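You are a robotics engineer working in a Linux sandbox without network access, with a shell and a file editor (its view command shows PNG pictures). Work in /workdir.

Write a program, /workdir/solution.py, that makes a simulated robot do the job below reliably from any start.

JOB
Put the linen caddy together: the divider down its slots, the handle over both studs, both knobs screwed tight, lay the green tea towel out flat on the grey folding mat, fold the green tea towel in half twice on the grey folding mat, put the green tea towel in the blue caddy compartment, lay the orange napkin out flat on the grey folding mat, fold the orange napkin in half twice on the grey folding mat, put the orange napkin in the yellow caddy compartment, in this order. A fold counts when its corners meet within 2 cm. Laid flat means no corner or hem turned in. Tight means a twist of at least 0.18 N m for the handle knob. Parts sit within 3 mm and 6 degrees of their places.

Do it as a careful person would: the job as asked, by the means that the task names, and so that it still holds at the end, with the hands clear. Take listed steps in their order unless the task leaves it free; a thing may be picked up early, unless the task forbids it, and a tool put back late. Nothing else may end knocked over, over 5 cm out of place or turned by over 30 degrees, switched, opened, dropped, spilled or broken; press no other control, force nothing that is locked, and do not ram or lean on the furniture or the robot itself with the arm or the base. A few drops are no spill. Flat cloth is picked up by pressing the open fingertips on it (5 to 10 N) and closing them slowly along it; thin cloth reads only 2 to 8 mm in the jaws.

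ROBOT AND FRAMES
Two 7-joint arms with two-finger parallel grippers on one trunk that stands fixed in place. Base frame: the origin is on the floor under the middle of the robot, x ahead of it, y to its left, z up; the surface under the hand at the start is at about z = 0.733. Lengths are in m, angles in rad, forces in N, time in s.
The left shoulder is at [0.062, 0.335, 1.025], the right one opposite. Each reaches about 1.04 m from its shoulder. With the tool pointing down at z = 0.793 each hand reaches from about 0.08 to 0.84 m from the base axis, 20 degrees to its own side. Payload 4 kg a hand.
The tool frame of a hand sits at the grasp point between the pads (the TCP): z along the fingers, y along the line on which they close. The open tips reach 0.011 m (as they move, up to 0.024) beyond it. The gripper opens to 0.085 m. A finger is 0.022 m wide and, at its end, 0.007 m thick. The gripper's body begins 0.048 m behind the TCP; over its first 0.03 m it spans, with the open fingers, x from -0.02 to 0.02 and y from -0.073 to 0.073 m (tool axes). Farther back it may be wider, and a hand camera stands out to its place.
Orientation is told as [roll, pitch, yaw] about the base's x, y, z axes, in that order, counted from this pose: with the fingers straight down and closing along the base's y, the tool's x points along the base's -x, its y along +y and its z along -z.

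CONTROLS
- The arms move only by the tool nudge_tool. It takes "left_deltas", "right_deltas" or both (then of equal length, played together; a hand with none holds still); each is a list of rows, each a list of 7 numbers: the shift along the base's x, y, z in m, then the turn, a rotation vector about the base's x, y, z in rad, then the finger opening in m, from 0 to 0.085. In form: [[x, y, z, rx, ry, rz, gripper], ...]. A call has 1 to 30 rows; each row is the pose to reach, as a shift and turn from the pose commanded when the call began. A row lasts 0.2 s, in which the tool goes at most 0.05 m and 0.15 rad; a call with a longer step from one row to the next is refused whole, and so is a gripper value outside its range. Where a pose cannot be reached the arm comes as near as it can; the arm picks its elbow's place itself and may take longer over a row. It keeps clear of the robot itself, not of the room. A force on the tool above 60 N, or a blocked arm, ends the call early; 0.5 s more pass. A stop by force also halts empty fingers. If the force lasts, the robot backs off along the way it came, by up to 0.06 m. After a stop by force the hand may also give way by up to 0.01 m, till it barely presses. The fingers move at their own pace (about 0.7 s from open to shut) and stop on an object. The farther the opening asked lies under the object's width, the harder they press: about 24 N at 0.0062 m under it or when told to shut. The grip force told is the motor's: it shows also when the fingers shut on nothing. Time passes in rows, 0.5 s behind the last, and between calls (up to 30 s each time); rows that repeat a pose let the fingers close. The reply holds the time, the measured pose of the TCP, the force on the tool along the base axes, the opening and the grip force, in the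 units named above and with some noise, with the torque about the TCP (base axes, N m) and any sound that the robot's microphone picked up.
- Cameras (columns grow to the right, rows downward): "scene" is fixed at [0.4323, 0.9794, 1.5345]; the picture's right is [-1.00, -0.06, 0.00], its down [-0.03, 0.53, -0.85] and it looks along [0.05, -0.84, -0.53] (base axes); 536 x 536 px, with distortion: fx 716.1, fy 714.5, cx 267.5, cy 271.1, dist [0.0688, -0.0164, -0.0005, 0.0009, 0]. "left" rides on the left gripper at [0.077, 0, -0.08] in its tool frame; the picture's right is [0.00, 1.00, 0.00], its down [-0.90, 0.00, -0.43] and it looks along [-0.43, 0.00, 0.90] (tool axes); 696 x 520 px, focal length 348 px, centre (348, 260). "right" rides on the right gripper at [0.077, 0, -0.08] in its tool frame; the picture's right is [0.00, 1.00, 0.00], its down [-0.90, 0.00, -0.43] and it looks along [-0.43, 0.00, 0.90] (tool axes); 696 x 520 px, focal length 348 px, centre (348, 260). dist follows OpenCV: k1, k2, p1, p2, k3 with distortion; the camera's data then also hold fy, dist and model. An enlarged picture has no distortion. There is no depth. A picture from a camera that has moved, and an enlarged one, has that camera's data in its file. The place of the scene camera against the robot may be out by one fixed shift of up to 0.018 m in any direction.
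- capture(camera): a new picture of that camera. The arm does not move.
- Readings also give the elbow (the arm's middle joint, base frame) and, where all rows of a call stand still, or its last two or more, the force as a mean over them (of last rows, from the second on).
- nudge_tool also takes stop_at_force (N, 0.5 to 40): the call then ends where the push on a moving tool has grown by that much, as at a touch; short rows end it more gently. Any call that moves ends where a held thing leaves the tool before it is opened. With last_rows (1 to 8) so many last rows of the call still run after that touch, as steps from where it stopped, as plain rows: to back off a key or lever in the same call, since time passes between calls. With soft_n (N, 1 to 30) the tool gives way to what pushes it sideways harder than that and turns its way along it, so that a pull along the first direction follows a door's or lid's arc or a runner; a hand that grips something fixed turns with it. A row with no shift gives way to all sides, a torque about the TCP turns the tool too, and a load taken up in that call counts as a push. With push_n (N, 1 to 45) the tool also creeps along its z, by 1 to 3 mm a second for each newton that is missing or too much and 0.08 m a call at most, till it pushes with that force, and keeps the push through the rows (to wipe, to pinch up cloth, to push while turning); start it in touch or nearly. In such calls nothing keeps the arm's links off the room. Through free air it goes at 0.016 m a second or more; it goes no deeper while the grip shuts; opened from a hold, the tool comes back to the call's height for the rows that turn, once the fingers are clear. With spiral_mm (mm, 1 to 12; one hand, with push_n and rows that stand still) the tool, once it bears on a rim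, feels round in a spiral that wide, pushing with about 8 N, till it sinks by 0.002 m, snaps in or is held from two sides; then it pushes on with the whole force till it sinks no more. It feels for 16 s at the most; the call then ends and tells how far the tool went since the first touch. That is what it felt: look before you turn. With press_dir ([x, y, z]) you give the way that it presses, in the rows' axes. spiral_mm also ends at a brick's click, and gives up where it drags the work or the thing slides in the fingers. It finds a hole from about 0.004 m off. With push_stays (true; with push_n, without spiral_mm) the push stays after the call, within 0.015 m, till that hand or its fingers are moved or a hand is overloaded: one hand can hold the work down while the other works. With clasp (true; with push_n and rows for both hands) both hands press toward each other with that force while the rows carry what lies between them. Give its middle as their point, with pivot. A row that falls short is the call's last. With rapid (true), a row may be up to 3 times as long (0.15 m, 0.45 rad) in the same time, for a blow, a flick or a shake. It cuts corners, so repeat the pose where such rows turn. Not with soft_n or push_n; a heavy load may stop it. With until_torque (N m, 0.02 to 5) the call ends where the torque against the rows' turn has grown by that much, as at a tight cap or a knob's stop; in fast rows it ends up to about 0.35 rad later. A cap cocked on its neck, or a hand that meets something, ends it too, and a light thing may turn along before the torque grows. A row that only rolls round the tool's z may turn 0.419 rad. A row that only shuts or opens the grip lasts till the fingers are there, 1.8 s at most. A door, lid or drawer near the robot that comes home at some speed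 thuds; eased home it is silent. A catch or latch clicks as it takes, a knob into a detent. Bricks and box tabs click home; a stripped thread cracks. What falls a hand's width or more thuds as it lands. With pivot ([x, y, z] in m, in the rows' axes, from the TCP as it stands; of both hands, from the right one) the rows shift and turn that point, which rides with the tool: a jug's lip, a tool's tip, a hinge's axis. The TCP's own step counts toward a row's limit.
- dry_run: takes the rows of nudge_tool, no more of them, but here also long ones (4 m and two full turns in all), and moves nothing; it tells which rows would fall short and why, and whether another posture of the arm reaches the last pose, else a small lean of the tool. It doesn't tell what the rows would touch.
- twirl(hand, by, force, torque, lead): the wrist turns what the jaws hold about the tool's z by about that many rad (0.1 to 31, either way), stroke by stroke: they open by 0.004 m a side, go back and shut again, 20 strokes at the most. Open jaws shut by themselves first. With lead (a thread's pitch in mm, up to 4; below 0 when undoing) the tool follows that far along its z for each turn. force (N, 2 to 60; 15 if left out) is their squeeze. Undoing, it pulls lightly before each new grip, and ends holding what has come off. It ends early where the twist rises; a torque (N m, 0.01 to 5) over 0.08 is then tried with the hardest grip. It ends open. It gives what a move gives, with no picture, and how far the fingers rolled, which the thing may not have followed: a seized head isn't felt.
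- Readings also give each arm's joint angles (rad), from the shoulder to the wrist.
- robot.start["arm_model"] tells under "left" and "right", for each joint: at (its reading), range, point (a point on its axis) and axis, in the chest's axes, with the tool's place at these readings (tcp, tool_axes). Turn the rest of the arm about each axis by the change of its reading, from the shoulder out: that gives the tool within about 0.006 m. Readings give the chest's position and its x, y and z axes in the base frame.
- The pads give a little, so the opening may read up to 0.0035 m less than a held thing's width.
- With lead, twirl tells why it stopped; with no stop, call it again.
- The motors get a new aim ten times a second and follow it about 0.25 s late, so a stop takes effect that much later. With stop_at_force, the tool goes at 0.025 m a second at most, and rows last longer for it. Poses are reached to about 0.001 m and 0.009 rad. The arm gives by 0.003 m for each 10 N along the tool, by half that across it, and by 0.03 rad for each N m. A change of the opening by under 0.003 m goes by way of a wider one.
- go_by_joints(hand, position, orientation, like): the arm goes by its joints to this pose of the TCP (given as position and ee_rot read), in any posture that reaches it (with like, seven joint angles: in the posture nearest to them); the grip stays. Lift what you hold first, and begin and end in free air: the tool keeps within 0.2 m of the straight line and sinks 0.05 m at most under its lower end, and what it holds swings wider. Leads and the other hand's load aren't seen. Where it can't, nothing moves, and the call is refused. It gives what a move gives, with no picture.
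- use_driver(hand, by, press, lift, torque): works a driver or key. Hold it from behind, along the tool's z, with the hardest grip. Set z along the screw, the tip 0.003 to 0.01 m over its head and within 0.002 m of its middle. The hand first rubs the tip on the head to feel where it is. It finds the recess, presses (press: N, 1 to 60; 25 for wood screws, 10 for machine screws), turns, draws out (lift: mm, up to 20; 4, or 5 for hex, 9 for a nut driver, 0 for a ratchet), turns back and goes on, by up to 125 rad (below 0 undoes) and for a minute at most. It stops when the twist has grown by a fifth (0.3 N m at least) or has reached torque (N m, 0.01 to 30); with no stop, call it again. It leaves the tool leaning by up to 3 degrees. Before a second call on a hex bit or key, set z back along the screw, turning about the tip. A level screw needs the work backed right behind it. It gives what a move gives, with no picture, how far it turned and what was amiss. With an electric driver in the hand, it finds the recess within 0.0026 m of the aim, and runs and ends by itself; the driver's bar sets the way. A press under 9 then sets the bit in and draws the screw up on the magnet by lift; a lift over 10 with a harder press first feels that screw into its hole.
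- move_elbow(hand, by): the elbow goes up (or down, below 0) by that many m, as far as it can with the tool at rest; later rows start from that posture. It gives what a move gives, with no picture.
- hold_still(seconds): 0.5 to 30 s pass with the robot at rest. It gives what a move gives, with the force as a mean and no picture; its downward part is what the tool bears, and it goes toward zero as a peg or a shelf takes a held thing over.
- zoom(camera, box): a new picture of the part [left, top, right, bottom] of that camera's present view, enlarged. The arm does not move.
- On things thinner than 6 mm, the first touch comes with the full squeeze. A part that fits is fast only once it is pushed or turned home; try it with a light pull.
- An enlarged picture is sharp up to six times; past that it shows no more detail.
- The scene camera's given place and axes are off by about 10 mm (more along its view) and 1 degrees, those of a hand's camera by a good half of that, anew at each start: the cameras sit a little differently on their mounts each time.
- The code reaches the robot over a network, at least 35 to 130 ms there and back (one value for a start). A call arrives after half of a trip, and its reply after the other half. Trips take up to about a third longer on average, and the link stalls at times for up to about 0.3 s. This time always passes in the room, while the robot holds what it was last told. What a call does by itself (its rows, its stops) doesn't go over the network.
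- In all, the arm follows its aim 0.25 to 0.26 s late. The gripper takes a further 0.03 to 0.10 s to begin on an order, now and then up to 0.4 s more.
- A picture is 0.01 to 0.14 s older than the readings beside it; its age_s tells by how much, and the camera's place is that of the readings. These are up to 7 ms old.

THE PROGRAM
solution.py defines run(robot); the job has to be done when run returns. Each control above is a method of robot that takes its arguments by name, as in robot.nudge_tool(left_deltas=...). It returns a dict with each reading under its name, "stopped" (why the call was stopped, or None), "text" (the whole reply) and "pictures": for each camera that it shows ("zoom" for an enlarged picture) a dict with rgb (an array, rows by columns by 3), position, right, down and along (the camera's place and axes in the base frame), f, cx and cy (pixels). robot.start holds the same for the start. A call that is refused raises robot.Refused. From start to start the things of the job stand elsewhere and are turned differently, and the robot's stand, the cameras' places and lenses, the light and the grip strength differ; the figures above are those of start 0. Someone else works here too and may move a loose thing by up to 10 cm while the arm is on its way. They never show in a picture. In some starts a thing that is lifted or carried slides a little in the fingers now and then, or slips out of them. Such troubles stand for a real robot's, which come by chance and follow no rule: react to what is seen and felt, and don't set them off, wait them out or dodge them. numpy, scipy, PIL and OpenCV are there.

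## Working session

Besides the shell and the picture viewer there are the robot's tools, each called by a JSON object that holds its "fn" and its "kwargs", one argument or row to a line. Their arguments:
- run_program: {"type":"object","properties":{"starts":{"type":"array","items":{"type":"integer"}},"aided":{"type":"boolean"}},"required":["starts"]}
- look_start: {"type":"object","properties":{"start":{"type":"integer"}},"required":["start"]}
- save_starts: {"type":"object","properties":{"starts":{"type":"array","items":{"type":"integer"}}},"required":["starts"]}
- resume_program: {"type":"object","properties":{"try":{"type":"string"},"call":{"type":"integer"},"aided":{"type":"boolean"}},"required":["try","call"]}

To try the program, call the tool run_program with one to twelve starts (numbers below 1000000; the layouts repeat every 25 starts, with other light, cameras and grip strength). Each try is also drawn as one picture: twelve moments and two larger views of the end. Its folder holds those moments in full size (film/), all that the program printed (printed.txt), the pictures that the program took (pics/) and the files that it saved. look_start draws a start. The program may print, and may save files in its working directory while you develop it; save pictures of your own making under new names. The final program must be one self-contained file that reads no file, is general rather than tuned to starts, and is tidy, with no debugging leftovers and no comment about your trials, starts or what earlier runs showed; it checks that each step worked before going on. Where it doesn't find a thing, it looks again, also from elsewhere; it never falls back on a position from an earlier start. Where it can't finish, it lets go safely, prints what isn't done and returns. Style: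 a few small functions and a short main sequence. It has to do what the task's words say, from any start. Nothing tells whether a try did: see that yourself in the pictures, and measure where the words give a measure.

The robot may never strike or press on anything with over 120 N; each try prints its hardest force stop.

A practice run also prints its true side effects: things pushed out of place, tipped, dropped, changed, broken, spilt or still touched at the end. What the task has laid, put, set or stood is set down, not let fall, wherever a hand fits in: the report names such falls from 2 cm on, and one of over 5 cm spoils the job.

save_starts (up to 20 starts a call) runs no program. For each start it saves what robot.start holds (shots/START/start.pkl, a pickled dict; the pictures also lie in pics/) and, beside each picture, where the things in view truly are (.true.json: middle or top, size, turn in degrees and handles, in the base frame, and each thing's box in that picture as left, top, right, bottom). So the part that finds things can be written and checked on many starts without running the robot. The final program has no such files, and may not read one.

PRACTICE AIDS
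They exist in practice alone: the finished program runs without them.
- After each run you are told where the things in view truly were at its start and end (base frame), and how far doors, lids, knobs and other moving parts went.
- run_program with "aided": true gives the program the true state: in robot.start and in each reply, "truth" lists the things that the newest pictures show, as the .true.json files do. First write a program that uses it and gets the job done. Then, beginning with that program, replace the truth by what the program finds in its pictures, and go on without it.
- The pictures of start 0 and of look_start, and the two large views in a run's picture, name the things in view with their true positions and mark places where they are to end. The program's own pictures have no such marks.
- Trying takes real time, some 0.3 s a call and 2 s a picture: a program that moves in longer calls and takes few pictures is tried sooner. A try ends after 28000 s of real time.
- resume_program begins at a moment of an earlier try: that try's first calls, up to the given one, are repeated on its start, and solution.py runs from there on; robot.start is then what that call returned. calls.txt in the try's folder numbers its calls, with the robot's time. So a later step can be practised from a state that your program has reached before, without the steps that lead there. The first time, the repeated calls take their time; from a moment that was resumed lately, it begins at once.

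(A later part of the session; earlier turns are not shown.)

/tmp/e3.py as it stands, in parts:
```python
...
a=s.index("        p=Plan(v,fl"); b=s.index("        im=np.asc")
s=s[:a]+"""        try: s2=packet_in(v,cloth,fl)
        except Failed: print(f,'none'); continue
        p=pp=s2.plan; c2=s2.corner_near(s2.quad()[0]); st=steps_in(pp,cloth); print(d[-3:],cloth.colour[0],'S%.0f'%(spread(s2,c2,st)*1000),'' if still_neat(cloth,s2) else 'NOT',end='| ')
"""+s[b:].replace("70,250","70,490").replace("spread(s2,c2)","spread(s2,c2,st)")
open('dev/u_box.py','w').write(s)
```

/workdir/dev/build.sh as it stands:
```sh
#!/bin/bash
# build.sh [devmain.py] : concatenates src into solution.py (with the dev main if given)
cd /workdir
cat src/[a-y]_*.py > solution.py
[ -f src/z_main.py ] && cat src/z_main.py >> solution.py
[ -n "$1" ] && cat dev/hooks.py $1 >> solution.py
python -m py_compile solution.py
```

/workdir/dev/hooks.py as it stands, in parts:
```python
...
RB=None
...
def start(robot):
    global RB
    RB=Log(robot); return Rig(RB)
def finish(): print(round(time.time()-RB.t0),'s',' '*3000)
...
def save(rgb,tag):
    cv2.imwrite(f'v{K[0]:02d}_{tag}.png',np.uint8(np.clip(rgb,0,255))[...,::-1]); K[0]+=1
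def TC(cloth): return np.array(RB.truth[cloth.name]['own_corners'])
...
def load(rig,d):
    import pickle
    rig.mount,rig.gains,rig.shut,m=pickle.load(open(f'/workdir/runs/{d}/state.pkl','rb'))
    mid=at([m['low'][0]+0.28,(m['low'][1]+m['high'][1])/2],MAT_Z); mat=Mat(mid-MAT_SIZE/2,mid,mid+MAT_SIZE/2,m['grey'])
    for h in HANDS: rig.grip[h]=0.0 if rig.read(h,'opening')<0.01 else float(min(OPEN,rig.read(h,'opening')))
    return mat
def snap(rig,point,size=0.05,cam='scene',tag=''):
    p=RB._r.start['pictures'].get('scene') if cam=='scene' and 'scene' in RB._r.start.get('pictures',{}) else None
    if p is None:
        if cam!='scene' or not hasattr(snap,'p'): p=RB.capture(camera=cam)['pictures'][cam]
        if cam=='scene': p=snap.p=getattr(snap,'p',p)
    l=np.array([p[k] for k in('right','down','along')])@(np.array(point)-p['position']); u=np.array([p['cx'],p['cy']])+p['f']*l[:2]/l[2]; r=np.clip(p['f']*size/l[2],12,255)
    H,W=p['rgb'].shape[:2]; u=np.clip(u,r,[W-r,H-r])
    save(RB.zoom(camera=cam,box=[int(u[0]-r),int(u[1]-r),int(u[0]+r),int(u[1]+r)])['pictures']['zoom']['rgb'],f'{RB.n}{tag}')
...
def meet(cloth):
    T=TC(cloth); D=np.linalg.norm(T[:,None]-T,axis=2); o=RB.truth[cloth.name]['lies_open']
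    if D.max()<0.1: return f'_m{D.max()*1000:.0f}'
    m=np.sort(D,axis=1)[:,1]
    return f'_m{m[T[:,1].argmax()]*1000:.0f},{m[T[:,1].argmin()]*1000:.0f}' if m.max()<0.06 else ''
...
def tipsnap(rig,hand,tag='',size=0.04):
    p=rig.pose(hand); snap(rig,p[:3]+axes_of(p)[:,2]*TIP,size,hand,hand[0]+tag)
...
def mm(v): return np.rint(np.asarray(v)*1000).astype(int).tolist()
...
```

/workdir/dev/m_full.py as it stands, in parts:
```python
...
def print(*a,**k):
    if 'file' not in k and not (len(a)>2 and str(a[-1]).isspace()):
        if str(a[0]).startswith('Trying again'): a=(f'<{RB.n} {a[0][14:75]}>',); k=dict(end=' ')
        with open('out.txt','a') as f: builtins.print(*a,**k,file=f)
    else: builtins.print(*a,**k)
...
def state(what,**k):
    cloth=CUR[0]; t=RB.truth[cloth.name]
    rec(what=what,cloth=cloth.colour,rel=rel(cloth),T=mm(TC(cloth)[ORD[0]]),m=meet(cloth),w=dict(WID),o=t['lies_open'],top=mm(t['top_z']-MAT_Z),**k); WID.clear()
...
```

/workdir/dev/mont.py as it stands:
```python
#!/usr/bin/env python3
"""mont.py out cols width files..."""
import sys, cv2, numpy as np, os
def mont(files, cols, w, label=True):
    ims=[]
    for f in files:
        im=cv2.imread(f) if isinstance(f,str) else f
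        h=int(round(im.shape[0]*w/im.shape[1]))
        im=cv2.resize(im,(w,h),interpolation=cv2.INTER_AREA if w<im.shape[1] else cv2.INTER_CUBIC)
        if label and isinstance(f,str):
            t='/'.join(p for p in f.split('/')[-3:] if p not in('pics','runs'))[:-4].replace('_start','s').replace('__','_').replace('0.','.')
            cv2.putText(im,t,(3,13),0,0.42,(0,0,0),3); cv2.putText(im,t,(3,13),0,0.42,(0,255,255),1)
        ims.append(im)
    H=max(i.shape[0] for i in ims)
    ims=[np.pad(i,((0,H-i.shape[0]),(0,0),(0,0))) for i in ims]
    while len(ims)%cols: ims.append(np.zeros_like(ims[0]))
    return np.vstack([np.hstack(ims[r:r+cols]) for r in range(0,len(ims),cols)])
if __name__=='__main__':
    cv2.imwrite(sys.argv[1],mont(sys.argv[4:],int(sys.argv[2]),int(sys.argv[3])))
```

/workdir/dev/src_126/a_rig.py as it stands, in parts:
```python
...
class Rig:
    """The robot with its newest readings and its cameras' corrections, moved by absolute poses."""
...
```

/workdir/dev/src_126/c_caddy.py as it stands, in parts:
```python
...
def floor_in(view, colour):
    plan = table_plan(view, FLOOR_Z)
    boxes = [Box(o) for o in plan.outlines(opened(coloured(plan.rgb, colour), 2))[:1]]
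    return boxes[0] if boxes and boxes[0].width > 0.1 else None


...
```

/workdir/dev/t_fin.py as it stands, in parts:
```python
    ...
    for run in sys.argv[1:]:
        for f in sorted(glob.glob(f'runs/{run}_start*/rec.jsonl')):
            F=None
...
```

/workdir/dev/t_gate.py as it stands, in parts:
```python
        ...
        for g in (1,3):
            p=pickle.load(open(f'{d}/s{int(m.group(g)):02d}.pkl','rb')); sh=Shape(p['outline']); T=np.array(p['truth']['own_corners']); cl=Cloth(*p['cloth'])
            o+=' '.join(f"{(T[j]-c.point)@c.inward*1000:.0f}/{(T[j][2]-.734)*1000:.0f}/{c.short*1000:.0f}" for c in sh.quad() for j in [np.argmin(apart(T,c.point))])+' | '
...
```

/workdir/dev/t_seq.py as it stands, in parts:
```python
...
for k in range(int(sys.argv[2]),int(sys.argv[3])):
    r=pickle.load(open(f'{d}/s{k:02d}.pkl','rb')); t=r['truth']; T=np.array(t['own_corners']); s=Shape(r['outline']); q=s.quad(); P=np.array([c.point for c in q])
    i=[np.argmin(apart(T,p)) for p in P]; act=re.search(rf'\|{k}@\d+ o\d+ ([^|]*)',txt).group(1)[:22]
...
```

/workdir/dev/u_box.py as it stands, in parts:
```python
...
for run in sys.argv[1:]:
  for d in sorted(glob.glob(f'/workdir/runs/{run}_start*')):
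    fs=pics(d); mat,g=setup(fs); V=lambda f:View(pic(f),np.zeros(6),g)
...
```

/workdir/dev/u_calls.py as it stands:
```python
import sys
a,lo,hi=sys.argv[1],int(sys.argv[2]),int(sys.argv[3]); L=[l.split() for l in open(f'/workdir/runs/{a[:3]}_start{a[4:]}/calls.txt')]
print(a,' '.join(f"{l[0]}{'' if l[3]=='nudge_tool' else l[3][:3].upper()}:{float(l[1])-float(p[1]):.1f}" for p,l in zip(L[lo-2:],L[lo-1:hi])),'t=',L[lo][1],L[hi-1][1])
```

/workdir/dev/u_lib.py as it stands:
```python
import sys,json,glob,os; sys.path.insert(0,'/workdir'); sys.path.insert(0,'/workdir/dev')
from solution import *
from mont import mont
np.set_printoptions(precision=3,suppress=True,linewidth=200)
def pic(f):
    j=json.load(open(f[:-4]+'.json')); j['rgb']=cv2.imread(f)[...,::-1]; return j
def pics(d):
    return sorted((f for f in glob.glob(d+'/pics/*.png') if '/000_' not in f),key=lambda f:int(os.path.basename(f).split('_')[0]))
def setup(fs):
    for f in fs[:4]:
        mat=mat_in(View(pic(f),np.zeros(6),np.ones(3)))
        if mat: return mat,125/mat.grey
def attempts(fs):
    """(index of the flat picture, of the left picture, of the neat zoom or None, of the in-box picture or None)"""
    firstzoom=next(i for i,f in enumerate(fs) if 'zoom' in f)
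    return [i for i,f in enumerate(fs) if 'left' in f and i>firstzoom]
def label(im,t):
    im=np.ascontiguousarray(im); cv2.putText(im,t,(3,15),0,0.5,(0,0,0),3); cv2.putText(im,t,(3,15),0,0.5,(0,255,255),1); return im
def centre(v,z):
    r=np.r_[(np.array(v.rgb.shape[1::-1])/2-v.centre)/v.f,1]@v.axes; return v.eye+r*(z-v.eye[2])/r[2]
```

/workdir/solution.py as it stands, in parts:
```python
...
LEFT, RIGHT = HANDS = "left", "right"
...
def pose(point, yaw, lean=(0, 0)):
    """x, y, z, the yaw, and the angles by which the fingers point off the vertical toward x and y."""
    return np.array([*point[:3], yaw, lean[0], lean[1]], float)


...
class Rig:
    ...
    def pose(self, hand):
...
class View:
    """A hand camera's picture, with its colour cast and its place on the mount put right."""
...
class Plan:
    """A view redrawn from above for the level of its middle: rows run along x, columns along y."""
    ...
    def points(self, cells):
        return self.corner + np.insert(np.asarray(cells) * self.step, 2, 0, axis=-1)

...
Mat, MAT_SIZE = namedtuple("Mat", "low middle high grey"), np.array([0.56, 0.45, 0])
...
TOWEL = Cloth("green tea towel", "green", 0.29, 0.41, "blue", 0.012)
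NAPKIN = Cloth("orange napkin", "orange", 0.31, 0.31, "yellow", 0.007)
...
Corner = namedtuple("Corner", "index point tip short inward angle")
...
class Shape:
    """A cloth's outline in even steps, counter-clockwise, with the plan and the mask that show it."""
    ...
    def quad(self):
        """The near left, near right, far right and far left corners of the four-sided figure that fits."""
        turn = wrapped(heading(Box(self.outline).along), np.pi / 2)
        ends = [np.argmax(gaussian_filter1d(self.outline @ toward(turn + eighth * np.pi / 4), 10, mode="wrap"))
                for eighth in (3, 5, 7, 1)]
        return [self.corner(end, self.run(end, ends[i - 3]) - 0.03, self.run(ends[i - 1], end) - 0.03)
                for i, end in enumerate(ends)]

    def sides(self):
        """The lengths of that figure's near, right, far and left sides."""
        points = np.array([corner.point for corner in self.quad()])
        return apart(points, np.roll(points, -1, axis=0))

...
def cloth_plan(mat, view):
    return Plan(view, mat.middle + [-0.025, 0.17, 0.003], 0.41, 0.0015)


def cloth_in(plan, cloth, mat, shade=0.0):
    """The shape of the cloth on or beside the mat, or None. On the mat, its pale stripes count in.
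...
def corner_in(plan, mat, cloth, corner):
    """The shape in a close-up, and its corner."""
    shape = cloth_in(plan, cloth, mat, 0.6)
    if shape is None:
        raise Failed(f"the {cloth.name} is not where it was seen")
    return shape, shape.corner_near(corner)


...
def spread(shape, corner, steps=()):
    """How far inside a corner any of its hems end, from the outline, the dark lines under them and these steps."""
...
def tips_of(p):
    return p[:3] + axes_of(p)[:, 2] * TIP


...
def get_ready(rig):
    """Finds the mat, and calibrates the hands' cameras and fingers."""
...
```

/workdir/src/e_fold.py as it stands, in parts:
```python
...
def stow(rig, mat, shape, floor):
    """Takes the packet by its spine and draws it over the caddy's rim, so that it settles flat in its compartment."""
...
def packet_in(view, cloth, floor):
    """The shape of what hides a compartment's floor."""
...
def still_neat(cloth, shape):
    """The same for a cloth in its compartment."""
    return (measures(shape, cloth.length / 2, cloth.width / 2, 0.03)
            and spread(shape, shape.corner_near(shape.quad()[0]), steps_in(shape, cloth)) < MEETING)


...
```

```bash
cd /workdir; cp solution.py dev/solution_126.py; cat > dev/m_peek.py <<'E'


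def run(robot):
    rig=start(robot)
    s=robot.start
    print(s['text'][:700].replace('\n','; '))
    print('pose',rig.pose(RIGHT),s['right_contact_force'],s['right_opening'])
    tipsnap(rig,RIGHT,'k',0.05); snap(rig,tips_of(rig.pose(RIGHT)),0.07)
    for n,t in RB.truth.items():
        if 'knob' in n or n in('caddy handle','linen caddy'): print(n,t.get('centre'),t.get('yaw'),t.get('tilt'))
    finish()
E
dev/build.sh dev/m_peek.py
```

```text
(no output)
```

{"fn": "resume_program", "kwargs": {
  "try": "126_start218",
  "call": 140,
  "aided": true
}}

```text
start 218: the program ran to its end; ended at 241 s after 4 calls; force stops 0; side effects: caddy knob is still touched; picture: runs/127_start218/film.png
truly, at the start (base frame, m): caddy divider middle [0.667, -0.311, 0.761], turned 86.0 degrees; caddy handle middle [0.563, -0.223, 0.741], turned -112.0 degrees; handle knob middle [0.515, -0.396, 0.744], turned 141.0 degrees; handle knob middle [0.457, -0.306, 0.744], turned 106.0 degrees; green tea towel middle [0.394, 0.093, 0.746], its own corners [[0.374, 0.182, 0.731], [0.339, 0.116, 0.732], [0.481, 0.004, 0.731], [0.53, 0.047, 0.731]], 29% lying open; grey folding mat top [0.55, -0.235, 0.733], turned -90.0 degrees; blue caddy compartment top [0.429, -0.595, 0.736], turned -90.0 degrees; orange napkin middle [0.637, 0.137, 0.749], its own corners [[0.676, 0.165, 0.73], [0.726, 0.102, 0.731], [0.64, 0.073, 0.731], [0.556, 0.252, 0.731]], 31% lying open; yellow caddy compartment top [0.672, -0.595, 0.736], turned -90.0 degrees; linen caddy middle [0.54, -0.595, 0.805], turned -90.0 degrees; fountain tower middle [0.49, 0.328, 0.797], turned -90.0 degrees; fountain auger middle [0.585, 0.348, 0.819], turned -90.0 degrees
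truly, at the end (base frame, m): caddy divider middle [0.559, -0.596, 0.764], turned 90.0 degrees; caddy handle middle [0.558, -0.595, 0.858], turned -90.0 degrees; handle knob middle [0.515, -0.396, 0.744], turned 141.0 degrees; handle knob middle [0.558, -0.712, 0.89], turned 164.0 degrees; green tea towel middle [0.394, 0.093, 0.746], its own corners [[0.374, 0.182, 0.731], [0.339, 0.116, 0.732], [0.481, 0.004, 0.731], [0.53, 0.047, 0.731]], 29% lying open; grey folding mat top [0.55, -0.235, 0.733], turned -90.0 degrees; blue caddy compartment top [0.428, -0.595, 0.736], turned -90.0 degrees; orange napkin middle [0.637, 0.137, 0.749], its own corners [[0.676, 0.165, 0.73], [0.726, 0.102, 0.731], [0.64, 0.073, 0.731], [0.556, 0.252, 0.731]], 31% lying open; yellow caddy compartment top [0.671, -0.595, 0.736], turned -90.0 degrees; linen caddy middle [0.539, -0.595, 0.805], turned -90.0 degrees; fountain tower middle [0.49, 0.328, 0.797], turned -90.0 degrees; fountain crown middle [0.35, 0.448, 0.742], turned -90.0 degrees; tier spacer middle [0.34, 0.543, 0.738], turned -90.0 degrees; small tier middle [0.375, 0.343, 0.743], turned -90.0 degrees; medium tier middle [0.475, 0.433, 0.743], turned -90.0 degrees; fountain base middle [0.49, 0.583, 0.772], turned -90.0 degrees
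```

{"fn": "resume_program", "kwargs": {
  "try": "126_start221",
  "call": 132,
  "aided": true
}}

```text
start 221: the program ran to its end; ended at 222 s after 4 calls; force stops 0; side effects: caddy is still touched; picture: runs/128_start221/film.png
truly, at the start (base frame, m): caddy divider middle [0.484, -0.187, 0.761], turned 9.0 degrees; caddy handle middle [0.74, -0.166, 0.741], turned 76.0 degrees; handle knob middle [0.588, -0.248, 0.744], turned -137.0 degrees; handle knob middle [0.436, -0.278, 0.744], turned -172.0 degrees; green tea towel middle [0.399, 0.137, 0.748], its own corners [[0.362, 0.23, 0.731], [0.333, 0.165, 0.734], [0.513, 0.088, 0.731], [0.512, 0.115, 0.739]], 26% lying open; grey folding mat top [0.55, -0.185, 0.733], turned -90.0 degrees; blue caddy compartment top [0.429, -0.545, 0.736], turned -90.0 degrees; orange napkin middle [0.658, 0.179, 0.746], its own corners [[0.687, 0.203, 0.731], [0.738, 0.143, 0.735], [0.728, 0.145, 0.735], [0.561, 0.268, 0.731]], 28% lying open; yellow caddy compartment top [0.672, -0.545, 0.736], turned -90.0 degrees; linen caddy middle [0.54, -0.545, 0.805], turned -90.0 degrees; fountain tower middle [0.49, 0.378, 0.797], turned -90.0 degrees; fountain auger middle [0.585, 0.398, 0.819], turned -90.0 degrees; peg stand middle [0.585, 0.398, 0.741], turned -90.0 degrees; small tier middle [0.375, 0.393, 0.743], turned -90.0 degrees
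truly, at the end (base frame, m): caddy divider middle [0.56, -0.545, 0.764], turned 90.0 degrees; caddy handle middle [0.561, -0.545, 0.858], turned 90.0 degrees; handle knob middle [0.459, -0.619, 0.747], turned -72.0 degrees; handle knob middle [0.436, -0.278, 0.744], turned -172.0 degrees; green tea towel middle [0.399, 0.137, 0.748], its own corners [[0.362, 0.23, 0.731], [0.333, 0.165, 0.734], [0.513, 0.088, 0.731], [0.512, 0.115, 0.739]], 26% lying open; grey folding mat top [0.55, -0.185, 0.733], turned -90.0 degrees; orange napkin middle [0.658, 0.179, 0.746], its own corners [[0.687, 0.203, 0.731], [0.738, 0.143, 0.735], [0.728, 0.145, 0.735], [0.561, 0.268, 0.731]], 28% lying open; yellow caddy compartment top [0.672, -0.545, 0.736], turned -90.0 degrees; linen caddy middle [0.54, -0.545, 0.805], turned -90.0 degrees; fountain tower middle [0.49, 0.378, 0.797], turned -90.0 degrees; fountain crown middle [0.35, 0.498, 0.742], turned -90.0 degrees; small tier middle [0.375, 0.393, 0.743], turned -90.0 degrees; fountain auger middle [0.585, 0.398, 0.819], turned -90.0 degrees; medium tier middle [0.475, 0.483, 0.743], turned -90.0 degrees; tier spacer middle [0.34, 0.593, 0.738], turned -90.0 degrees; fountain base middle [0.49, 0.633, 0.772], turned -90.0 degrees
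```

```bash
cd /workdir; for d in 127_start218 128_start221; do sed 's/  */ /g' runs/$d/printed.txt; done; python3 - <<'E'
import sys,glob,cv2; sys.path.insert(0,'dev')
from mont import mont
cv2.imwrite('view/a.png',mont([cv2.imread(f) for d in('127_start218','128_start221') for f in sorted(glob.glob(f'runs/{d}/v*.png'))],4,360))
E
```

```text
t: 240.4; left_position: [0.3612, 0.4608, 1.1199]; left_ee_rot: [-0.002, 0.004, -1.766]; left_contact_force: [0.0, 0.4, 0.2]; left_moment: [0.04, -0.01, 0.0]; left_opening: 0.0; left_grasp_force: 29.7; left_joint angles: [0.321, 0.021, 0.759, 1.606, -0.01, 1.52, -0.937]; left_elbow: [0.0788, 0.3334, 1.4451]; right_position: [0.5586, -0.7124, 0.9011]; right_ee_rot: [0.0, 0.0, 2.599]; right_contact_force: [2.7, 0.0, 1.0]; right_moment: [0.05, -0.05, -0.04]; right_opening: 0.0289; right_grasp_force: 37.1; right_joint angles: [-0.824, 0.923, -0.428, 0.939, 0.347, 1.34, -0.072]; right_elbow: [0.2824, -0.5789, 1.2799]; right joints allow a turn about the tool's z of: [3.316, -3.316]; chest position: [-0.0001, -0.00
pose [ 0.5586 -0.7124 0.9011 2.599 0. 0. ] [2.7, 0.0, 1.0] 0.0289
caddy handle [0.558, -0.595, 0.858] -90.0 0
handle knob0 [0.515, -0.396, 0.744] 141.0 0
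handle knob1 [0.558, -0.712, 0.89] 164.0 1
linen caddy [0.539, -0.595, 0.805] -90.0 0
3 s 
t: 221.4; left_position: [0.3606, 0.4596, 1.1211]; left_ee_rot: [-0.002, 0.0, -1.566]; left_contact_force: [0.0, -0.4, -0.5]; left_moment: [-0.01, 0.03, 0.0]; left_opening: 0.0; left_grasp_force: 34.3; left_joint angles: [-0.068, 0.024, 0.356, 1.595, -0.007, 1.525, -1.154]; left_elbow: [0.0729, 0.3375, 1.4451]; right_position: [0.5598, -0.662, 0.9036]; right_ee_rot: [0.0, 0.004, 2.603]; right_contact_force: [0.3, -0.8, 0.8]; right_moment: [0.05, -0.01, -0.02]; right_opening: 0.0001; right_grasp_force: 33.4; right_joint angles: [-0.747, 0.833, -0.351, 1.096, 0.271, 1.251, -0.119]; right_elbow: [0.2861, -0.5446, 1.3081]; right joints allow a turn about the tool's z of: [3.491, -3.491]; chest position: [0.0001, 
pose [ 0.5598 -0.662 0.9036 2.603 0.0034 -0.0021] [0.3, -0.8, 0.8] 0.0001
caddy handle [0.561, -0.545, 0.858] 90.0 0
handle knob0 [0.459, -0.619, 0.747] -72.0 0
handle knob1 [0.436, -0.278, 0.744] -172.0 0
linen caddy [0.54, -0.545, 0.805] -90.0 0
2 s 
```

View /workdir/view/a.png

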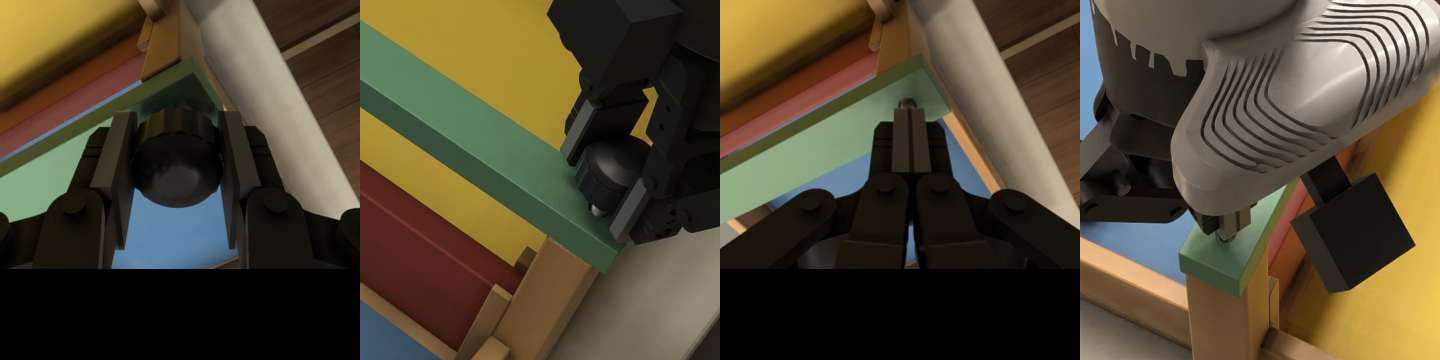

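```bash
cd /workdir; cp dev/solution_126.py solution.py; cat > dev/u_state.py <<'E'
"""u_state.py 126_218 : recomputes calibration from the saved pictures, and for each stow its call, shape and floor"""
from u_lib import *
import pickle
for arg in sys.argv[1:]:
    d='/workdir/runs/'+arg.replace('_','_start'); fs=pics(d)
    calls=[l.split() for l in open(d+'/calls.txt')]; shots=[(int(c[0]),float(c[1])) for c in calls if c[3] in('capture','zoom')]
    assert len(shots)==len(fs),(len(shots),len(fs))
    class R: start={'left_opening':0.0,'right_opening':0.0}
    class Fake(Rig):
        i=0
        def look(s,hand,*a):
            assert hand in fs[s.i]; s.i+=1; return View(pic(fs[s.i-1]),s.mount[hand],s.gains[hand])
        def park(s,*a): pass
        def fingers(s,*a): pass
    rig=Fake(R); mat=get_ready(rig)
    pickle.dump((rig.mount,rig.gains,rig.shut,mat._asdict()),open(d+'/state.pkl','wb'))
    for i,f in enumerate(fs):
        e=json.load(open(f[:-4]+'.json'))['position']
        if 'right' in f and e[1]<mat.low[1]-0.1 and 1.04<e[2]<1.085 and i>60 and 'zoom' in fs[i-3]:
            V=lambda k:View(pic(fs[k]),rig.mount[RIGHT],rig.gains[RIGHT])
            cloth=TOWEL if centre(V(i),.74)[0]<mat.middle[0] else NAPKIN
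            sh=cloth_in(cloth_plan(mat,V(i-5)),cloth,mat)
            j=max(k for k in range(i) if 'left' in fs[k])
            s1=cloth_in(cloth_plan(mat,View(pic(fs[j]),rig.mount[LEFT],rig.gains[LEFT])),cloth,mat); s2=cloth_in(cloth_plan(mat,V(j+1)),cloth,mat)
            print(arg,cloth.colour,'call',shots[i-1],'pic',i,'sides1',np.rint(s1.sides()*1000),'sides',np.rint(sh.sides()*1000),'top-bottom',np.rint((s2.quad()[3].point-s1.quad()[3].point)[:2]*1000),np.rint((s2.quad()[2].point-s1.quad()[2].point)[:2]*1000))
E
python3 dev/u_state.py 126_218 126_215 126_222 126_217 126_212 126_213 126_214 126_221 125_207
```

```text
126_218 green call (498, 1333.2) pic 90 sides1 [203. 292. 205. 295.] sides [145. 209. 140. 202.] top-bottom [-6. -1.] [2. 2.]
126_218 orange call (683, 1775.2) pic 113 sides1 [156. 317. 151. 317.] sides [162. 159. 154. 153.] top-bottom [  3. -12.] [ -8. -12.]
126_215 green call (397, 1143.1) pic 65 sides1 [203. 294. 201. 294.] sides [144. 209. 142. 208.] top-bottom [0. 1.] [1. 0.]
126_215 orange call (554, 1492.9) pic 86 sides1 [155. 319. 155. 313.] sides [154. 162. 156. 153.] top-bottom [-9.  2.] [2. 6.]
126_215 orange call (802, 2070.3) pic 112 sides1 [152. 316. 154. 319.] sides [156. 161. 156. 156.] top-bottom [-10.   0.] [1. 3.]
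126_222 green call (539, 1255.6) pic 75 sides1 [200. 293. 199. 291.] sides [145. 211. 142. 202.] top-bottom [-3. -1.] [5. 0.]
126_222 orange call (767, 1723.5) pic 109 sides1 [155. 317. 155. 305.] sides [156. 160. 158. 157.] top-bottom [-4.  3.] [9. 4.]
126_222 orange call (1209, 2614.1) pic 175 sides1 [148. 316. 157. 299.] sides [156. 158. 157. 159.] top-bottom [-8.  4.] [-0.  4.]
126_217 green call (444, 1205.6) pic 80 sides1 [201. 293. 202. 291.] sides [147. 210. 142. 201.] top-bottom [-2. -2.] [3. 0.]
126_217 orange call (1103, 2506.0) pic 196 sides1 [160. 315. 153. 305.] sides [157. 156. 154. 161.] top-bottom [1. 3.] [ 4. -0.]
126_217 orange call (2258, 4816.3) pic 401 sides1 [156. 312. 155. 317.] sides [159. 162. 156. 152.] top-bottom [-13.  -1.] [8. 7.]
126_212 green call (423, 1150.8) pic 67 sides1 [205. 295. 204. 290.] sides [142. 209. 143. 205.] top-bottom [-1. -2.] [ 0. -0.]
126_212 orange call (607, 1551.2) pic 92 sides1 [151. 313. 153. 316.] sides [159. 158. 155. 155.] top-bottom [-4. -4.] [-3. -4.]
126_213 green call (555, 1405.6) pic 95 sides1 [203. 292. 200. 287.] sides [142. 211. 142. 203.] top-bottom [-3.  1.] [2. 0.]
126_213 orange call (717, 1776.7) pic 118 sides1 [157. 317. 154. 309.] sides [157. 159. 154. 157.] top-bottom [-11.  -1.] [ 0. -1.]
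126_214 green call (713, 1745.0) pic 114 sides1 [202. 289. 206. 289.] sides [143. 202. 140. 208.] top-bottom [-0. -1.] [-3.  2.]
126_214 orange call (1184, 2751.6) pic 184 sides1 [156. 315. 155. 310.] sides [156. 155. 154. 159.] top-bottom [-8.  2.] [0. 4.]
126_221 green call (458, 1278.1) pic 88 sides1 [202. 294. 206. 285.] sides [144. 209. 141. 199.] top-bottom [-1. -0.] [2. 4.]
126_221 orange call (647, 1693.1) pic 115 sides1 [154. 319. 152. 315.] sides [154. 159. 157. 160.] top-bottom [-9.  3.] [ 7. -2.]
125_207 green call (365, 1020.9) pic 67 sides1 [200. 296. 202. 296.] sides [146. 208. 140. 202.] top-bottom [-1. -0.] [2. 4.]
125_207 orange call (721, 1769.3) pic 120 sides1 [152. 317. 157. 306.] sides [157. 160. 155. 156.] top-bottom [-8.  0.] [-1.  3.]
```

```bash
cd /workdir; cat > dev/m_st.py <<'E'
import json,glob,os
MOMENTS={1775.2:('126_start218',113),1492.9:('126_start215',86),1723.5:('126_start222',109),1769.3:('125_start207',120),1551.2:('126_start212',92)}
def pic(f):
    j=json.load(open(f[:-4]+'.json')); j['rgb']=cv2.imread(f)[...,::-1]; return j
ORD=[None]
def rel(cloth): T=TC(cloth)[ORD[0]]; return str(mm(T[1:]-T[0])).replace(' ','')+meet(cloth)
_c2=Rig.call
def _c3(self,name,**a):
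    r=_c2(self,name,**a)
    if ORD[0] is not None and WATCH[0]:
        snap(self,np.array(RB.truth[NAPKIN.name]['centre']),0.14,tag='s'); print(RB.n,rel(NAPKIN))
    return r
Rig.call=_c3; WATCH=[False]
_clamp=clamp
def clamp(rig,*a):
    snap(rig,np.array(RB.truth[NAPKIN.name]['centre']),0.14,tag='s'); print('pre',RB.n,rel(NAPKIN)); WATCH[0]=True; _clamp(rig,*a)


def run(robot):
    rig=start(robot)
    d,i=MOMENTS[min(MOMENTS,key=lambda t:abs(t-robot.start['t']))]
    mat=load(rig,d); cloth=NAPKIN
    fs=sorted((f for f in glob.glob(f'/workdir/runs/{d}/pics/*.png') if '/000_' not in f),key=lambda f:int(os.path.basename(f).split('_')[0]))
    V=lambda k:View(pic(fs[k]),rig.mount[RIGHT],rig.gains[RIGHT])
    shape=cloth_in(cloth_plan(mat,V(i-5)),cloth,mat); floor=floor_in(V(i-1),cloth.floor)
    try:
        snap(rig,shape.middle,0.14,tag='s')
        ORD[0]=np.arange(4); print(d,mm(TC(cloth)),mm(shape.quad()[0].point),rel(cloth))
        stow(rig,mat,shape,floor); WATCH[0]=False
        s=packet_in(rig.look(RIGHT, floor.middle, 0.33, 0.5 * np.pi, 0.25), cloth, floor); save(s.plan.rgb,'in'); print('IN',rel(cloth),still_neat(cloth,s))
    except Exception: print(traceback.format_exc(chain=False)[-500:])
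    finish()
E
dev/build.sh dev/m_st.py
```

```text
(no output)
```

{"fn": "resume_program", "kwargs": {
  "try": "126_start218",
  "call": 683,
  "aided": true
}}

```text
start 218: the program ran to its end; ended at 1634 s after 31 calls; force stops 0; side effects: none; picture: runs/129_start218/film.png
truly, at the start (base frame, m): caddy divider middle [0.667, -0.311, 0.761], turned 86.0 degrees; caddy handle middle [0.563, -0.223, 0.741], turned -112.0 degrees; handle knob middle [0.515, -0.396, 0.744], turned 141.0 degrees; handle knob middle [0.457, -0.306, 0.744], turned 106.0 degrees; green tea towel middle [0.394, 0.093, 0.746], its own corners [[0.374, 0.182, 0.731], [0.339, 0.116, 0.732], [0.481, 0.004, 0.731], [0.53, 0.047, 0.731]], 29% lying open; grey folding mat top [0.55, -0.235, 0.733], turned -90.0 degrees; blue caddy compartment top [0.429, -0.595, 0.736], turned -90.0 degrees; orange napkin middle [0.637, 0.137, 0.749], its own corners [[0.676, 0.165, 0.73], [0.726, 0.102, 0.731], [0.64, 0.073, 0.731], [0.556, 0.252, 0.731]], 31% lying open; yellow caddy compartment top [0.672, -0.595, 0.736], turned -90.0 degrees; linen caddy middle [0.54, -0.595, 0.805], turned -90.0 degrees; fountain tower middle [0.49, 0.328, 0.797], turned -90.0 degrees; fountain auger middle [0.585, 0.348, 0.819], turned -90.0 degrees
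truly, at the end (base frame, m): caddy divider middle [0.563, -0.624, 0.764], turned 86.0 degrees; caddy handle middle [0.562, -0.625, 0.858], turned -94.0 degrees; handle knob middle [0.735, -0.721, 0.751], turned 103.0 degrees; handle knob middle [0.555, -0.742, 0.877], turned 138.0 degrees; green tea towel middle [0.447, -0.58, 0.755], its own corners [[0.445, -0.699, 0.779], [0.425, -0.479, 0.731], [0.347, -0.715, 0.746], [0.477, -0.516, 0.744]], 24% lying open; grey folding mat top [0.55, -0.235, 0.733], turned -90.0 degrees; blue caddy compartment top [0.432, -0.616, 0.736], turned -94.0 degrees; orange napkin middle [0.657, -0.544, 0.758], its own corners [[0.638, -0.444, 0.734], [0.709, -0.441, 0.752], [0.647, -0.581, 0.738], [0.634, -0.516, 0.781]], 20% lying open; yellow caddy compartment top [0.674, -0.633, 0.736], turned -94.0 degrees; linen caddy middle [0.543, -0.624, 0.805], turned -94.0 degrees; fountain tower middle [0.49, 0.328, 0.797], turned -90.0 degrees; fountain crown middle [0.35, 0.448, 0.742], turned -90.0 degrees; tier spacer middle [0.34, 0.543, 0.738], turned -90.0 degrees; small tier middle [0.375, 0.343, 0.743], turned -90.0 degrees; medium tier middle [0.475, 0.433, 0.743], turned -90.0 degrees; fountain base middle [0.49, 0.583, 0.772], turned -90.0 degrees
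```

```bash
cd /workdir; cp dev/solution_126.py solution.py; ls runs/*/rec.jsonl | cut -d/ -f2 | cut -d_ -f1 | uniq -c | tr '\n' ' '; cat > dev/t_hid.py <<'E'
from u_lib import *
import pickle
rows=[]
for run in sys.argv[1:]:
  for d in sorted(glob.glob(f'/workdir/runs/{run}_start*')):
    if not os.path.exists(d+'/rec.jsonl') or not os.path.exists(d+'/state.pkl'): continue
    recs=[json.loads(l) for l in open(d+'/rec.jsonl')]
    def shape(k):
        f=d+f'/s{k:02d}.pkl'
        if not os.path.exists(f): return None
        s=Shape.__new__(Shape); q=pickle.load(open(f,'rb')); s.outline=q['outline']; s.T=np.array(q['truth']['own_corners']); return s
    for a,b,c in zip(recs,recs[1:],recs[2:]):
        if (a['what'],b['what'],c['what'])!=('turn','over','F') or len(c['rel'])<3: continue
        s1=shape(a['pic']); s2=shape(b['pic']+1)
        if s1 is None or s2 is None: continue
        cloth=TOWEL if c['cloth']=='green' else NAPKIN
        f=glob.glob(d+f"/c{c['pic']:03d}F.pkl"); S=99
        if f:
            q=pickle.load(open(f[0],'rb')); co=Corner(*q['corner']); pl=Plan.__new__(Plan); pl.rgb=np.float32(q['rgb']); pl.seen=q['seen']; pl.corner=q['origin']; pl.step=q['step']
            pl.grid=pl.points(np.indices(pl.seen.shape).reshape(2,-1).T).reshape(*pl.seen.shape,3)
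            m=q['mat']; S=round(spread(*corner_in(pl,Mat(*m),cloth,co))*1000)
        q1,q2=s1.quad(),s2.quad(); mm=lambda v:np.rint(np.array(v)[...,:2]*1000).astype(int).tolist()
        rows.append((int(c['m'][2:]),d.split('/')[-1].replace('start',''),c['cloth'][0],'S',S,'farL',mm(q2[3].point-q1[3].point),'farR',mm(q2[2].point-q1[2].point),'sides',(np.array(c['sides'])-np.rint(np.array([cloth.width,cloth.length]*2)*500)).astype(int).tolist(),c['rel']))
for r in sorted(rows):
    if r[4]<17: print(*[str(x).replace(' ','') for x in r])
print(len(rows))
E
python3 dev/t_hid.py 113 114 115 116 117 118 119 121 124
```

```text
     12 079      12 098      10 112       1 116       9 117      11 121      12 124 Traceback (most recent call last):
  File "/workdir/dev/t_hid.py", line 23, in <module>
    rows.append((int(c['m'][2:]),d.split('/')[-1].replace('start',''),c['cloth'][0],'S',S,'farL',mm(q2[3].point-q1[3].point),'farR',mm(q2[2].point-q1[2].point),'sides',(np.array(c['sides'])-np.rint(np.array([cloth.width,cloth.length]*2)*500)).astype(int).tolist(),c['rel']))
                 ~~~^^^^^^^^^^^^
ValueError: invalid literal for int() with base 10: ''
```

```bash
cd /workdir; sed -i "s/or len(c\['rel'\])<3: continue/or len(c['rel'])<3 or not c['m'][2:].isdigit(): continue/" dev/t_hid.py; python3 dev/t_hid.py 112 116 117 121 124
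```

```text
6 124_154 g S 6 farL [-7,-2] farR [8,4] sides [-1,0,-7,2] [[0,-3,-2],[0,0,3],[0,1,2]]
8 117_106 o S 9 farL [-12,2] farR [3,4] sides [1,-1,0,5] [[2,0,-1],[-5,-4,1],[0,-5,1]]
8 121_142 g S 8 farL [-7,1] farR [5,2] sides [-1,5,0,-6] [[-2,-2,-1],[2,-2,4],[0,-8,2]]
8 121_149 g S 12 farL [-8,-2] farR [3,4] sides [-3,3,0,-2] [[1,-2,-2],[5,-4,5],[2,-5,1]]
8 124_154 o S 15 farL [-10,1] farR [9,5] sides [0,3,2,0] [[-8,0,-1],[-5,-4,5],[-4,-5,4]]
8 124_173 g S 9 farL [-7,-3] farR [9,-2] sides [-2,5,1,-1] [[2,4,-2],[1,-3,2],[5,4,1]]
9 121_137 g S 13 farL [-9,-2] farR [1,4] sides [0,4,-6,-2] [[0,4,-5],[2,-2,1],[4,6,1]]
9 121_139 g S 11 farL [-6,3] farR [0,3] sides [-1,3,-4,3] [[-2,0,-1],[-2,-2,8],[-5,-5,1]]
9 121_145 g S 12 farL [-7,-2] farR [9,6] sides [-2,0,1,-4] [[-1,2,-5],[5,-3,0],[4,-3,-2]]
9 124_164 o S 15 farL [-4,-1] farR [3,1] sides [2,3,2,2] [[1,0,-3],[0,-6,4],[3,-7,0]]
10 121_131 o S 6 farL [-13,2] farR [7,5] sides [0,5,2,3] [[4,-4,-4],[7,-5,-1],[10,1,-2]]
10 121_138 g S 12 farL [-3,-4] farR [3,-7] sides [-2,8,-2,-5] [[1,-3,-2],[5,-1,7],[7,1,3]]
10 121_149 o S 10 farL [-15,6] farR [6,8] sides [7,4,4,-1] [[-5,-3,-3],[-1,-1,0],[4,0,0]]
10 124_161 g S 10 farL [-1,4] farR [-1,1] sides [0,2,-4,6] [[1,-2,-1],[-2,-6,8],[-4,-9,1]]
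11 121_131 g S 9 farL [-4,-4] farR [6,1] sides [-2,1,0,2] [[-2,4,-7],[2,0,3],[0,0,1]]
11 121_144 g S 14 farL [0,-3] farR [0,-2] sides [-2,0,-4,0] [[1,4,-4],[7,5,1],[2,11,-2]]
12 121_133 o S 16 farL [-8,3] farR [9,7] sides [3,4,2,-1] [[0,-2,-1],[2,-11,5],[2,-9,1]]
13 124_151 g S 13 farL [-3,-3] farR [3,-5] sides [2,-2,-5,6] [[-3,-2,-1],[-7,-7,9],[-6,-7,4]]
13 124_164 g S 10 farL [-4,0] farR [1,-1] sides [-2,-4,-3,6] [[0,-4,-2],[-2,-6,9],[-2,-11,7]]
14 124_171 g S 9 farL [-1,4] farR [-1,4] sides [1,2,-5,-1] [[2,2,0],[4,5,12],[3,6,4]]
14 124_172 g S 12 farL [-5,-1] farR [6,3] sides [-2,4,-3,-4] [[-2,-1,-3],[1,-6,10],[-3,-5,0]]
15 124_161 o S 13 farL [-1,4] farR [5,-4] sides [0,5,1,6] [[3,-4,-2],[-4,-13,0],[-5,-14,-2]]
16 124_166 g S 14 farL [1,0] farR [1,2] sides [4,1,-2,2] [[-1,-5,0],[-5,-11,9],[-3,-15,5]]
18 124_168 g S 14 farL [-7,-4] farR [6,-1] sides [0,0,-1,-1] [[-13,11,-1],[-10,4,10],[-14,8,7]]
21 121_142 o S 11 farL [-11,-1] farR [3,-2] sides [1,5,0,-1] [[2,0,-2],[2,-8,1],[8,-19,2]]
23 124_152 g S 11 farL [-8,-1] farR [4,4] sides [-1,3,-1,-3] [[-1,1,-2],[1,-2,13],[13,-17,2]]
58
```

```bash
cd /workdir; grep -h -o "STOP:.*" runs/12[1-4]_start*/log.txt runs/11[0-9]_start*/log.txt | sed 's/[0-9.]\+/N/g' | cut -c1-150 | sort | uniq -c | sort -rn | head -14; sed -n 1,200p dev/ed.py; cat src/b_see.py | sed -n 1,75p
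```

```text
   2644 STOP:stopped in row N (right hand): the force on the tool changed by as much as was asked; the commanded pose now lies on the row's line,as far along 
   1029 STOP:stopped in row N (left hand): the force on the tool changed by as much as was asked; the commanded pose now lies on the row's line,as far along a
    121 STOP:stopped in row N (right hand): the force on the tool passed its limit at N N (the readings are from after the stop); the commanded pose is now th
     40 STOP:stopped in row N (right hand): the held thing left the tool; the commanded pose is now the measured one {'stopped in row N (right hand)': 'the he
     27 STOP:stopped in row N (left hand): the held thing left the tool; the commanded pose is now the measured one {'stopped in row N (left hand)': 'the held
     25 STOP:stopped in row N (right hand): it sank and bears again,or is held from two sides; the commanded pose is now the measured one {'left_mean force': 
     23 STOP:stopped in row N (right hand): the arm was blocked (hand on something outside); the commanded pose is now the measured one {'left hand out of rea
      6 STOP:stopped in row N (right hand): the held thing left the tool; the commanded pose is now the measured one {'heard': 'thud','stopped in row N (right
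      3 STOP:stopped in row N (left hand): the held thing left the tool; the commanded pose is now the measured one {'stops so far': N,'stopped in row N (left
      3 STOP:stopped in row N (left hand): the arm was blocked (arm near the other arm); the commanded pose is now the measured one {'stops so far': 'N,the ha
      2 STOP:the twist at the wrist rose to the torque asked for {'left_mean force': [N,N,N],'right_mean force': [N,N,-N],'fingers rolled': N,'strokes': N}
      2 STOP:the twist at the wrist rose to the torque asked for {'left_mean force': [N,N,N],'right_mean force': [-N,N,N],'fingers rolled': N,'strokes': N}
      2 STOP:stopped in row N (right hand): the held thing left the tool; the commanded pose is now the measured one {'hardest press of base,trunk or arm so f
      2 STOP:stopped in row N (right hand): the arm was blocked (hand on something outside); the commanded pose is now the measured one {'stops so far': 'N,th
import re
A,B,C,D,F,Z=[f'/workdir/src/{x}.py' for x in ('a_rig','b_see','c_caddy','d_cloth','e_fold','z_main')]
H='/workdir/dev/hooks.py'; M='/workdir/dev/m_full.py'
def sub(path, old, new, n=1):
    s=open(path).read(); assert s.count(old)>=1,(path,old); open(path,'w').write(s.replace(old,new) if n==0 else s.replace(old,new,n))
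def redef(path,name,text):
    s=open(path).read(); m=re.search(rf'^def {name}\(.*?(?=^\S|\Z)'.replace('.*?','[^\n]*\n.*?'),s,re.S|re.M); assert m,name
    open(path,'w').write((s[:m.start()]+(text.strip('\n')+'\n\n\n' if text else '')+s[m.end():]).rstrip('\n')+'\n')


# ---------------------------------------------------------------- seeing

# Hue from and to (a full circle is 180), and the least saturation.
COLOURS = {"red": (-8, 7, 95), "orange": (7, 15, 140), "yellow": (19, 29, 130), "green": (36, 58, 70),
           "mint": (59, 85, 38), "blue": (97, 115, 65)}


def disc(radius):
    return cv2.getStructuringElement(cv2.MORPH_ELLIPSE, (2 * radius + 1,) * 2)


def shrunk(mask, radius):
    return cv2.erode(mask.astype(np.uint8), disc(radius)) > 0


def opened(mask, radius):
    return cv2.morphologyEx(mask.astype(np.uint8), cv2.MORPH_OPEN, disc(radius)) > 0


def closed(mask, radius):
    return cv2.morphologyEx(mask.astype(np.uint8), cv2.MORPH_CLOSE, disc(radius)) > 0


def coloured(rgb, colour):
    low, high, saturation = COLOURS[colour]
    hsv = cv2.cvtColor(rgb, cv2.COLOR_RGB2HSV)
    return ((hsv[..., 0] / 2 - low) % 180 <= high - low) & (hsv[..., 1] * 255 > saturation) & (hsv[..., 2] > 18)


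class View:
    """A hand camera's picture, with its colour cast and its place on the mount put right."""

    def __init__(self, picture, mount, gains):
        self.picture = picture
        self.rgb = cv2.GaussianBlur((picture["rgb"] * gains).astype(np.float32), (0, 0), 0.8)
        self.f, self.centre = picture["f"], np.array([picture["cx"], picture["cy"]]) - 0.5
        self.remount(mount)

    def remount(self, mount):
        axes = np.array([self.picture[k] for k in ("right", "down", "along")])
        self.eye = self.picture["position"] + mount[:3] @ axes
        self.axes = Rotation.from_rotvec(mount[3:]).as_matrix() @ axes
        return self

    def pixels(self, points):
        local = (points - self.eye) @ self.axes.T
        return self.centre + self.f * local[..., :2] / np.maximum(local[..., 2:], 1e-3)

    def unhidden(self):
        """Where the picture is not taken up by the hand's own fingers."""
        dark = self.rgb.max(axis=2) < 0.45 * np.median(self.rgb.max(axis=2)[:300])
        dark[:300] = False
        labels = cv2.connectedComponents(closed(dark, 4).astype(np.uint8))[1]
        fingers = np.isin(labels, labels[-1][dark[-1]])
        return cv2.dilate(fingers.astype(np.uint8), disc(5)) == 0


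class Plan:
    """A view redrawn from above for the level of its middle: rows run along x, columns along y."""

    def __init__(self, view, middle, half, step=0.001):
        self.step, self.corner = step, middle - [half, half, 0]
        self.grid = self.points(np.moveaxis(np.indices((int(2 * half / step) + 1,) * 2), 0, -1))
        pixels = view.pixels(self.grid).astype(np.float32)
        self.rgb = cv2.remap(view.rgb, pixels, None, cv2.INTER_LINEAR)
        self.seen = cv2.remap(view.unhidden().astype(np.float32), pixels, None, cv2.INTER_LINEAR) > 0.99

    def points(self, cells):
        return self.corner + np.insert(np.asarray(cells) * self.step, 2, 0, axis=-1)

    def cells(self, points):
        cells = np.rint((points - self.corner)[..., :2] / self.step).astype(int)
        return tuple(np.moveaxis(np.clip(cells, 0, len(self.seen) - 1), -1, 0))
```

```bash
cd /workdir; grep -c "passed its limit" runs/12[1-4]_start*/log.txt runs/11[0-9]_start*/log.txt | grep -v ":0"; grep -c "arm was blocked" runs/12[1-4]_start*/log.txt runs/11[0-9]_start*/log.txt | grep -v ":0"; grep -B1 -m2 -E "passed its limit|arm was blocked" runs/12[14]_start*/log.txt | cut -c6-330 | head -20
```

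```text
runs/121_start133/log.txt:2
runs/112_start102/log.txt:116
runs/112_start111/log.txt:4
runs/121_start133/log.txt:5
runs/121_start144/log.txt:1
runs/112_start102/log.txt:26
runs/112_start111/log.txt:8
runs/117_start122/log.txt:1
121_start133/log.txt-67 t=126.5 (0.8s) nudge_tool {'right_deltas': 1} | R p[0.5631,-0.3653,0.7801] r[0.018,-0.04,-1.581] F[-5.6,-2.9,36.4] M[-1.63,0.13,-0.36] o0.0542 g0.0 q7=1.323
121_start133/log.txt:68 t=127.5 (1.1s) nudge_tool {'right_deltas': 1} | R p[0.5636,-0.3669,0.7774] r[0.021,-0.066,-1.583] F[-0.7,0.0,0.3] M[-0.01,-0.02,0.01] o0.0542 g0.0 q7=1.295 STOP:stopped in row 1 (right hand): the force on the tool passed its limit at 72 N (the readings are from after the stop); the commanded pose is 

121_start133/log.txt-72 t=136.2 (0.8s) nudge_tool {'right_deltas': 1} | R p[0.5637,-0.3684,0.7805] r[0.025,-0.044,-1.585] F[-6.7,-3.9,38.6] M[-1.48,0.09,-0.17] o0.0538 g0.0 q7=1.339 {'stops so far': '1,the hardest at 72 N'}
121_start133/log.txt:73 t=137.2 (0.8s) nudge_tool {'right_deltas': 1} | R p[0.564,-0.3666,0.7778] r[0.023,-0.059,-1.588] F[0.0,-0.2,-0.2] M[-0.02,-0.02,0.0] o0.0538 g0.1 q7=1.314 STOP:stopped in row 1 (right hand): the force on the tool passed its limit at 76 N (the readings are from after the stop); the commanded pose is n

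121_start144/log.txt-238 t=504.8 (11.0s) nudge_tool {'right_deltas': 20} | R p[0.753,-0.0986,0.8274] r[-0.026,-0.105,-0.85] F[-0.1,0.6,0.0] M[0.02,0.0,0.0] o0.0417 g0.0 q7=1.913 {'right hand out of reach,approached as far as the arm can': 'row 20 (row 20: joint 4 at its end (1 is at the shoulder); short by 0.01 m and 0.017 
121_start144/log.txt:239 t=507.0 (3.5s) nudge_tool {'right_deltas': 3} | R p[0.7534,-0.0991,0.8271] r[-0.028,-0.106,-0.85] F[0.2,-0.1,-0.5] M[-0.01,0.0,-0.02] o0.0417 g0.1 q7=1.913 STOP:stopped in row 1 (left hand): the arm was blocked (hand on the other arm); the commanded pose is now the measured one {'the right forearm l
```

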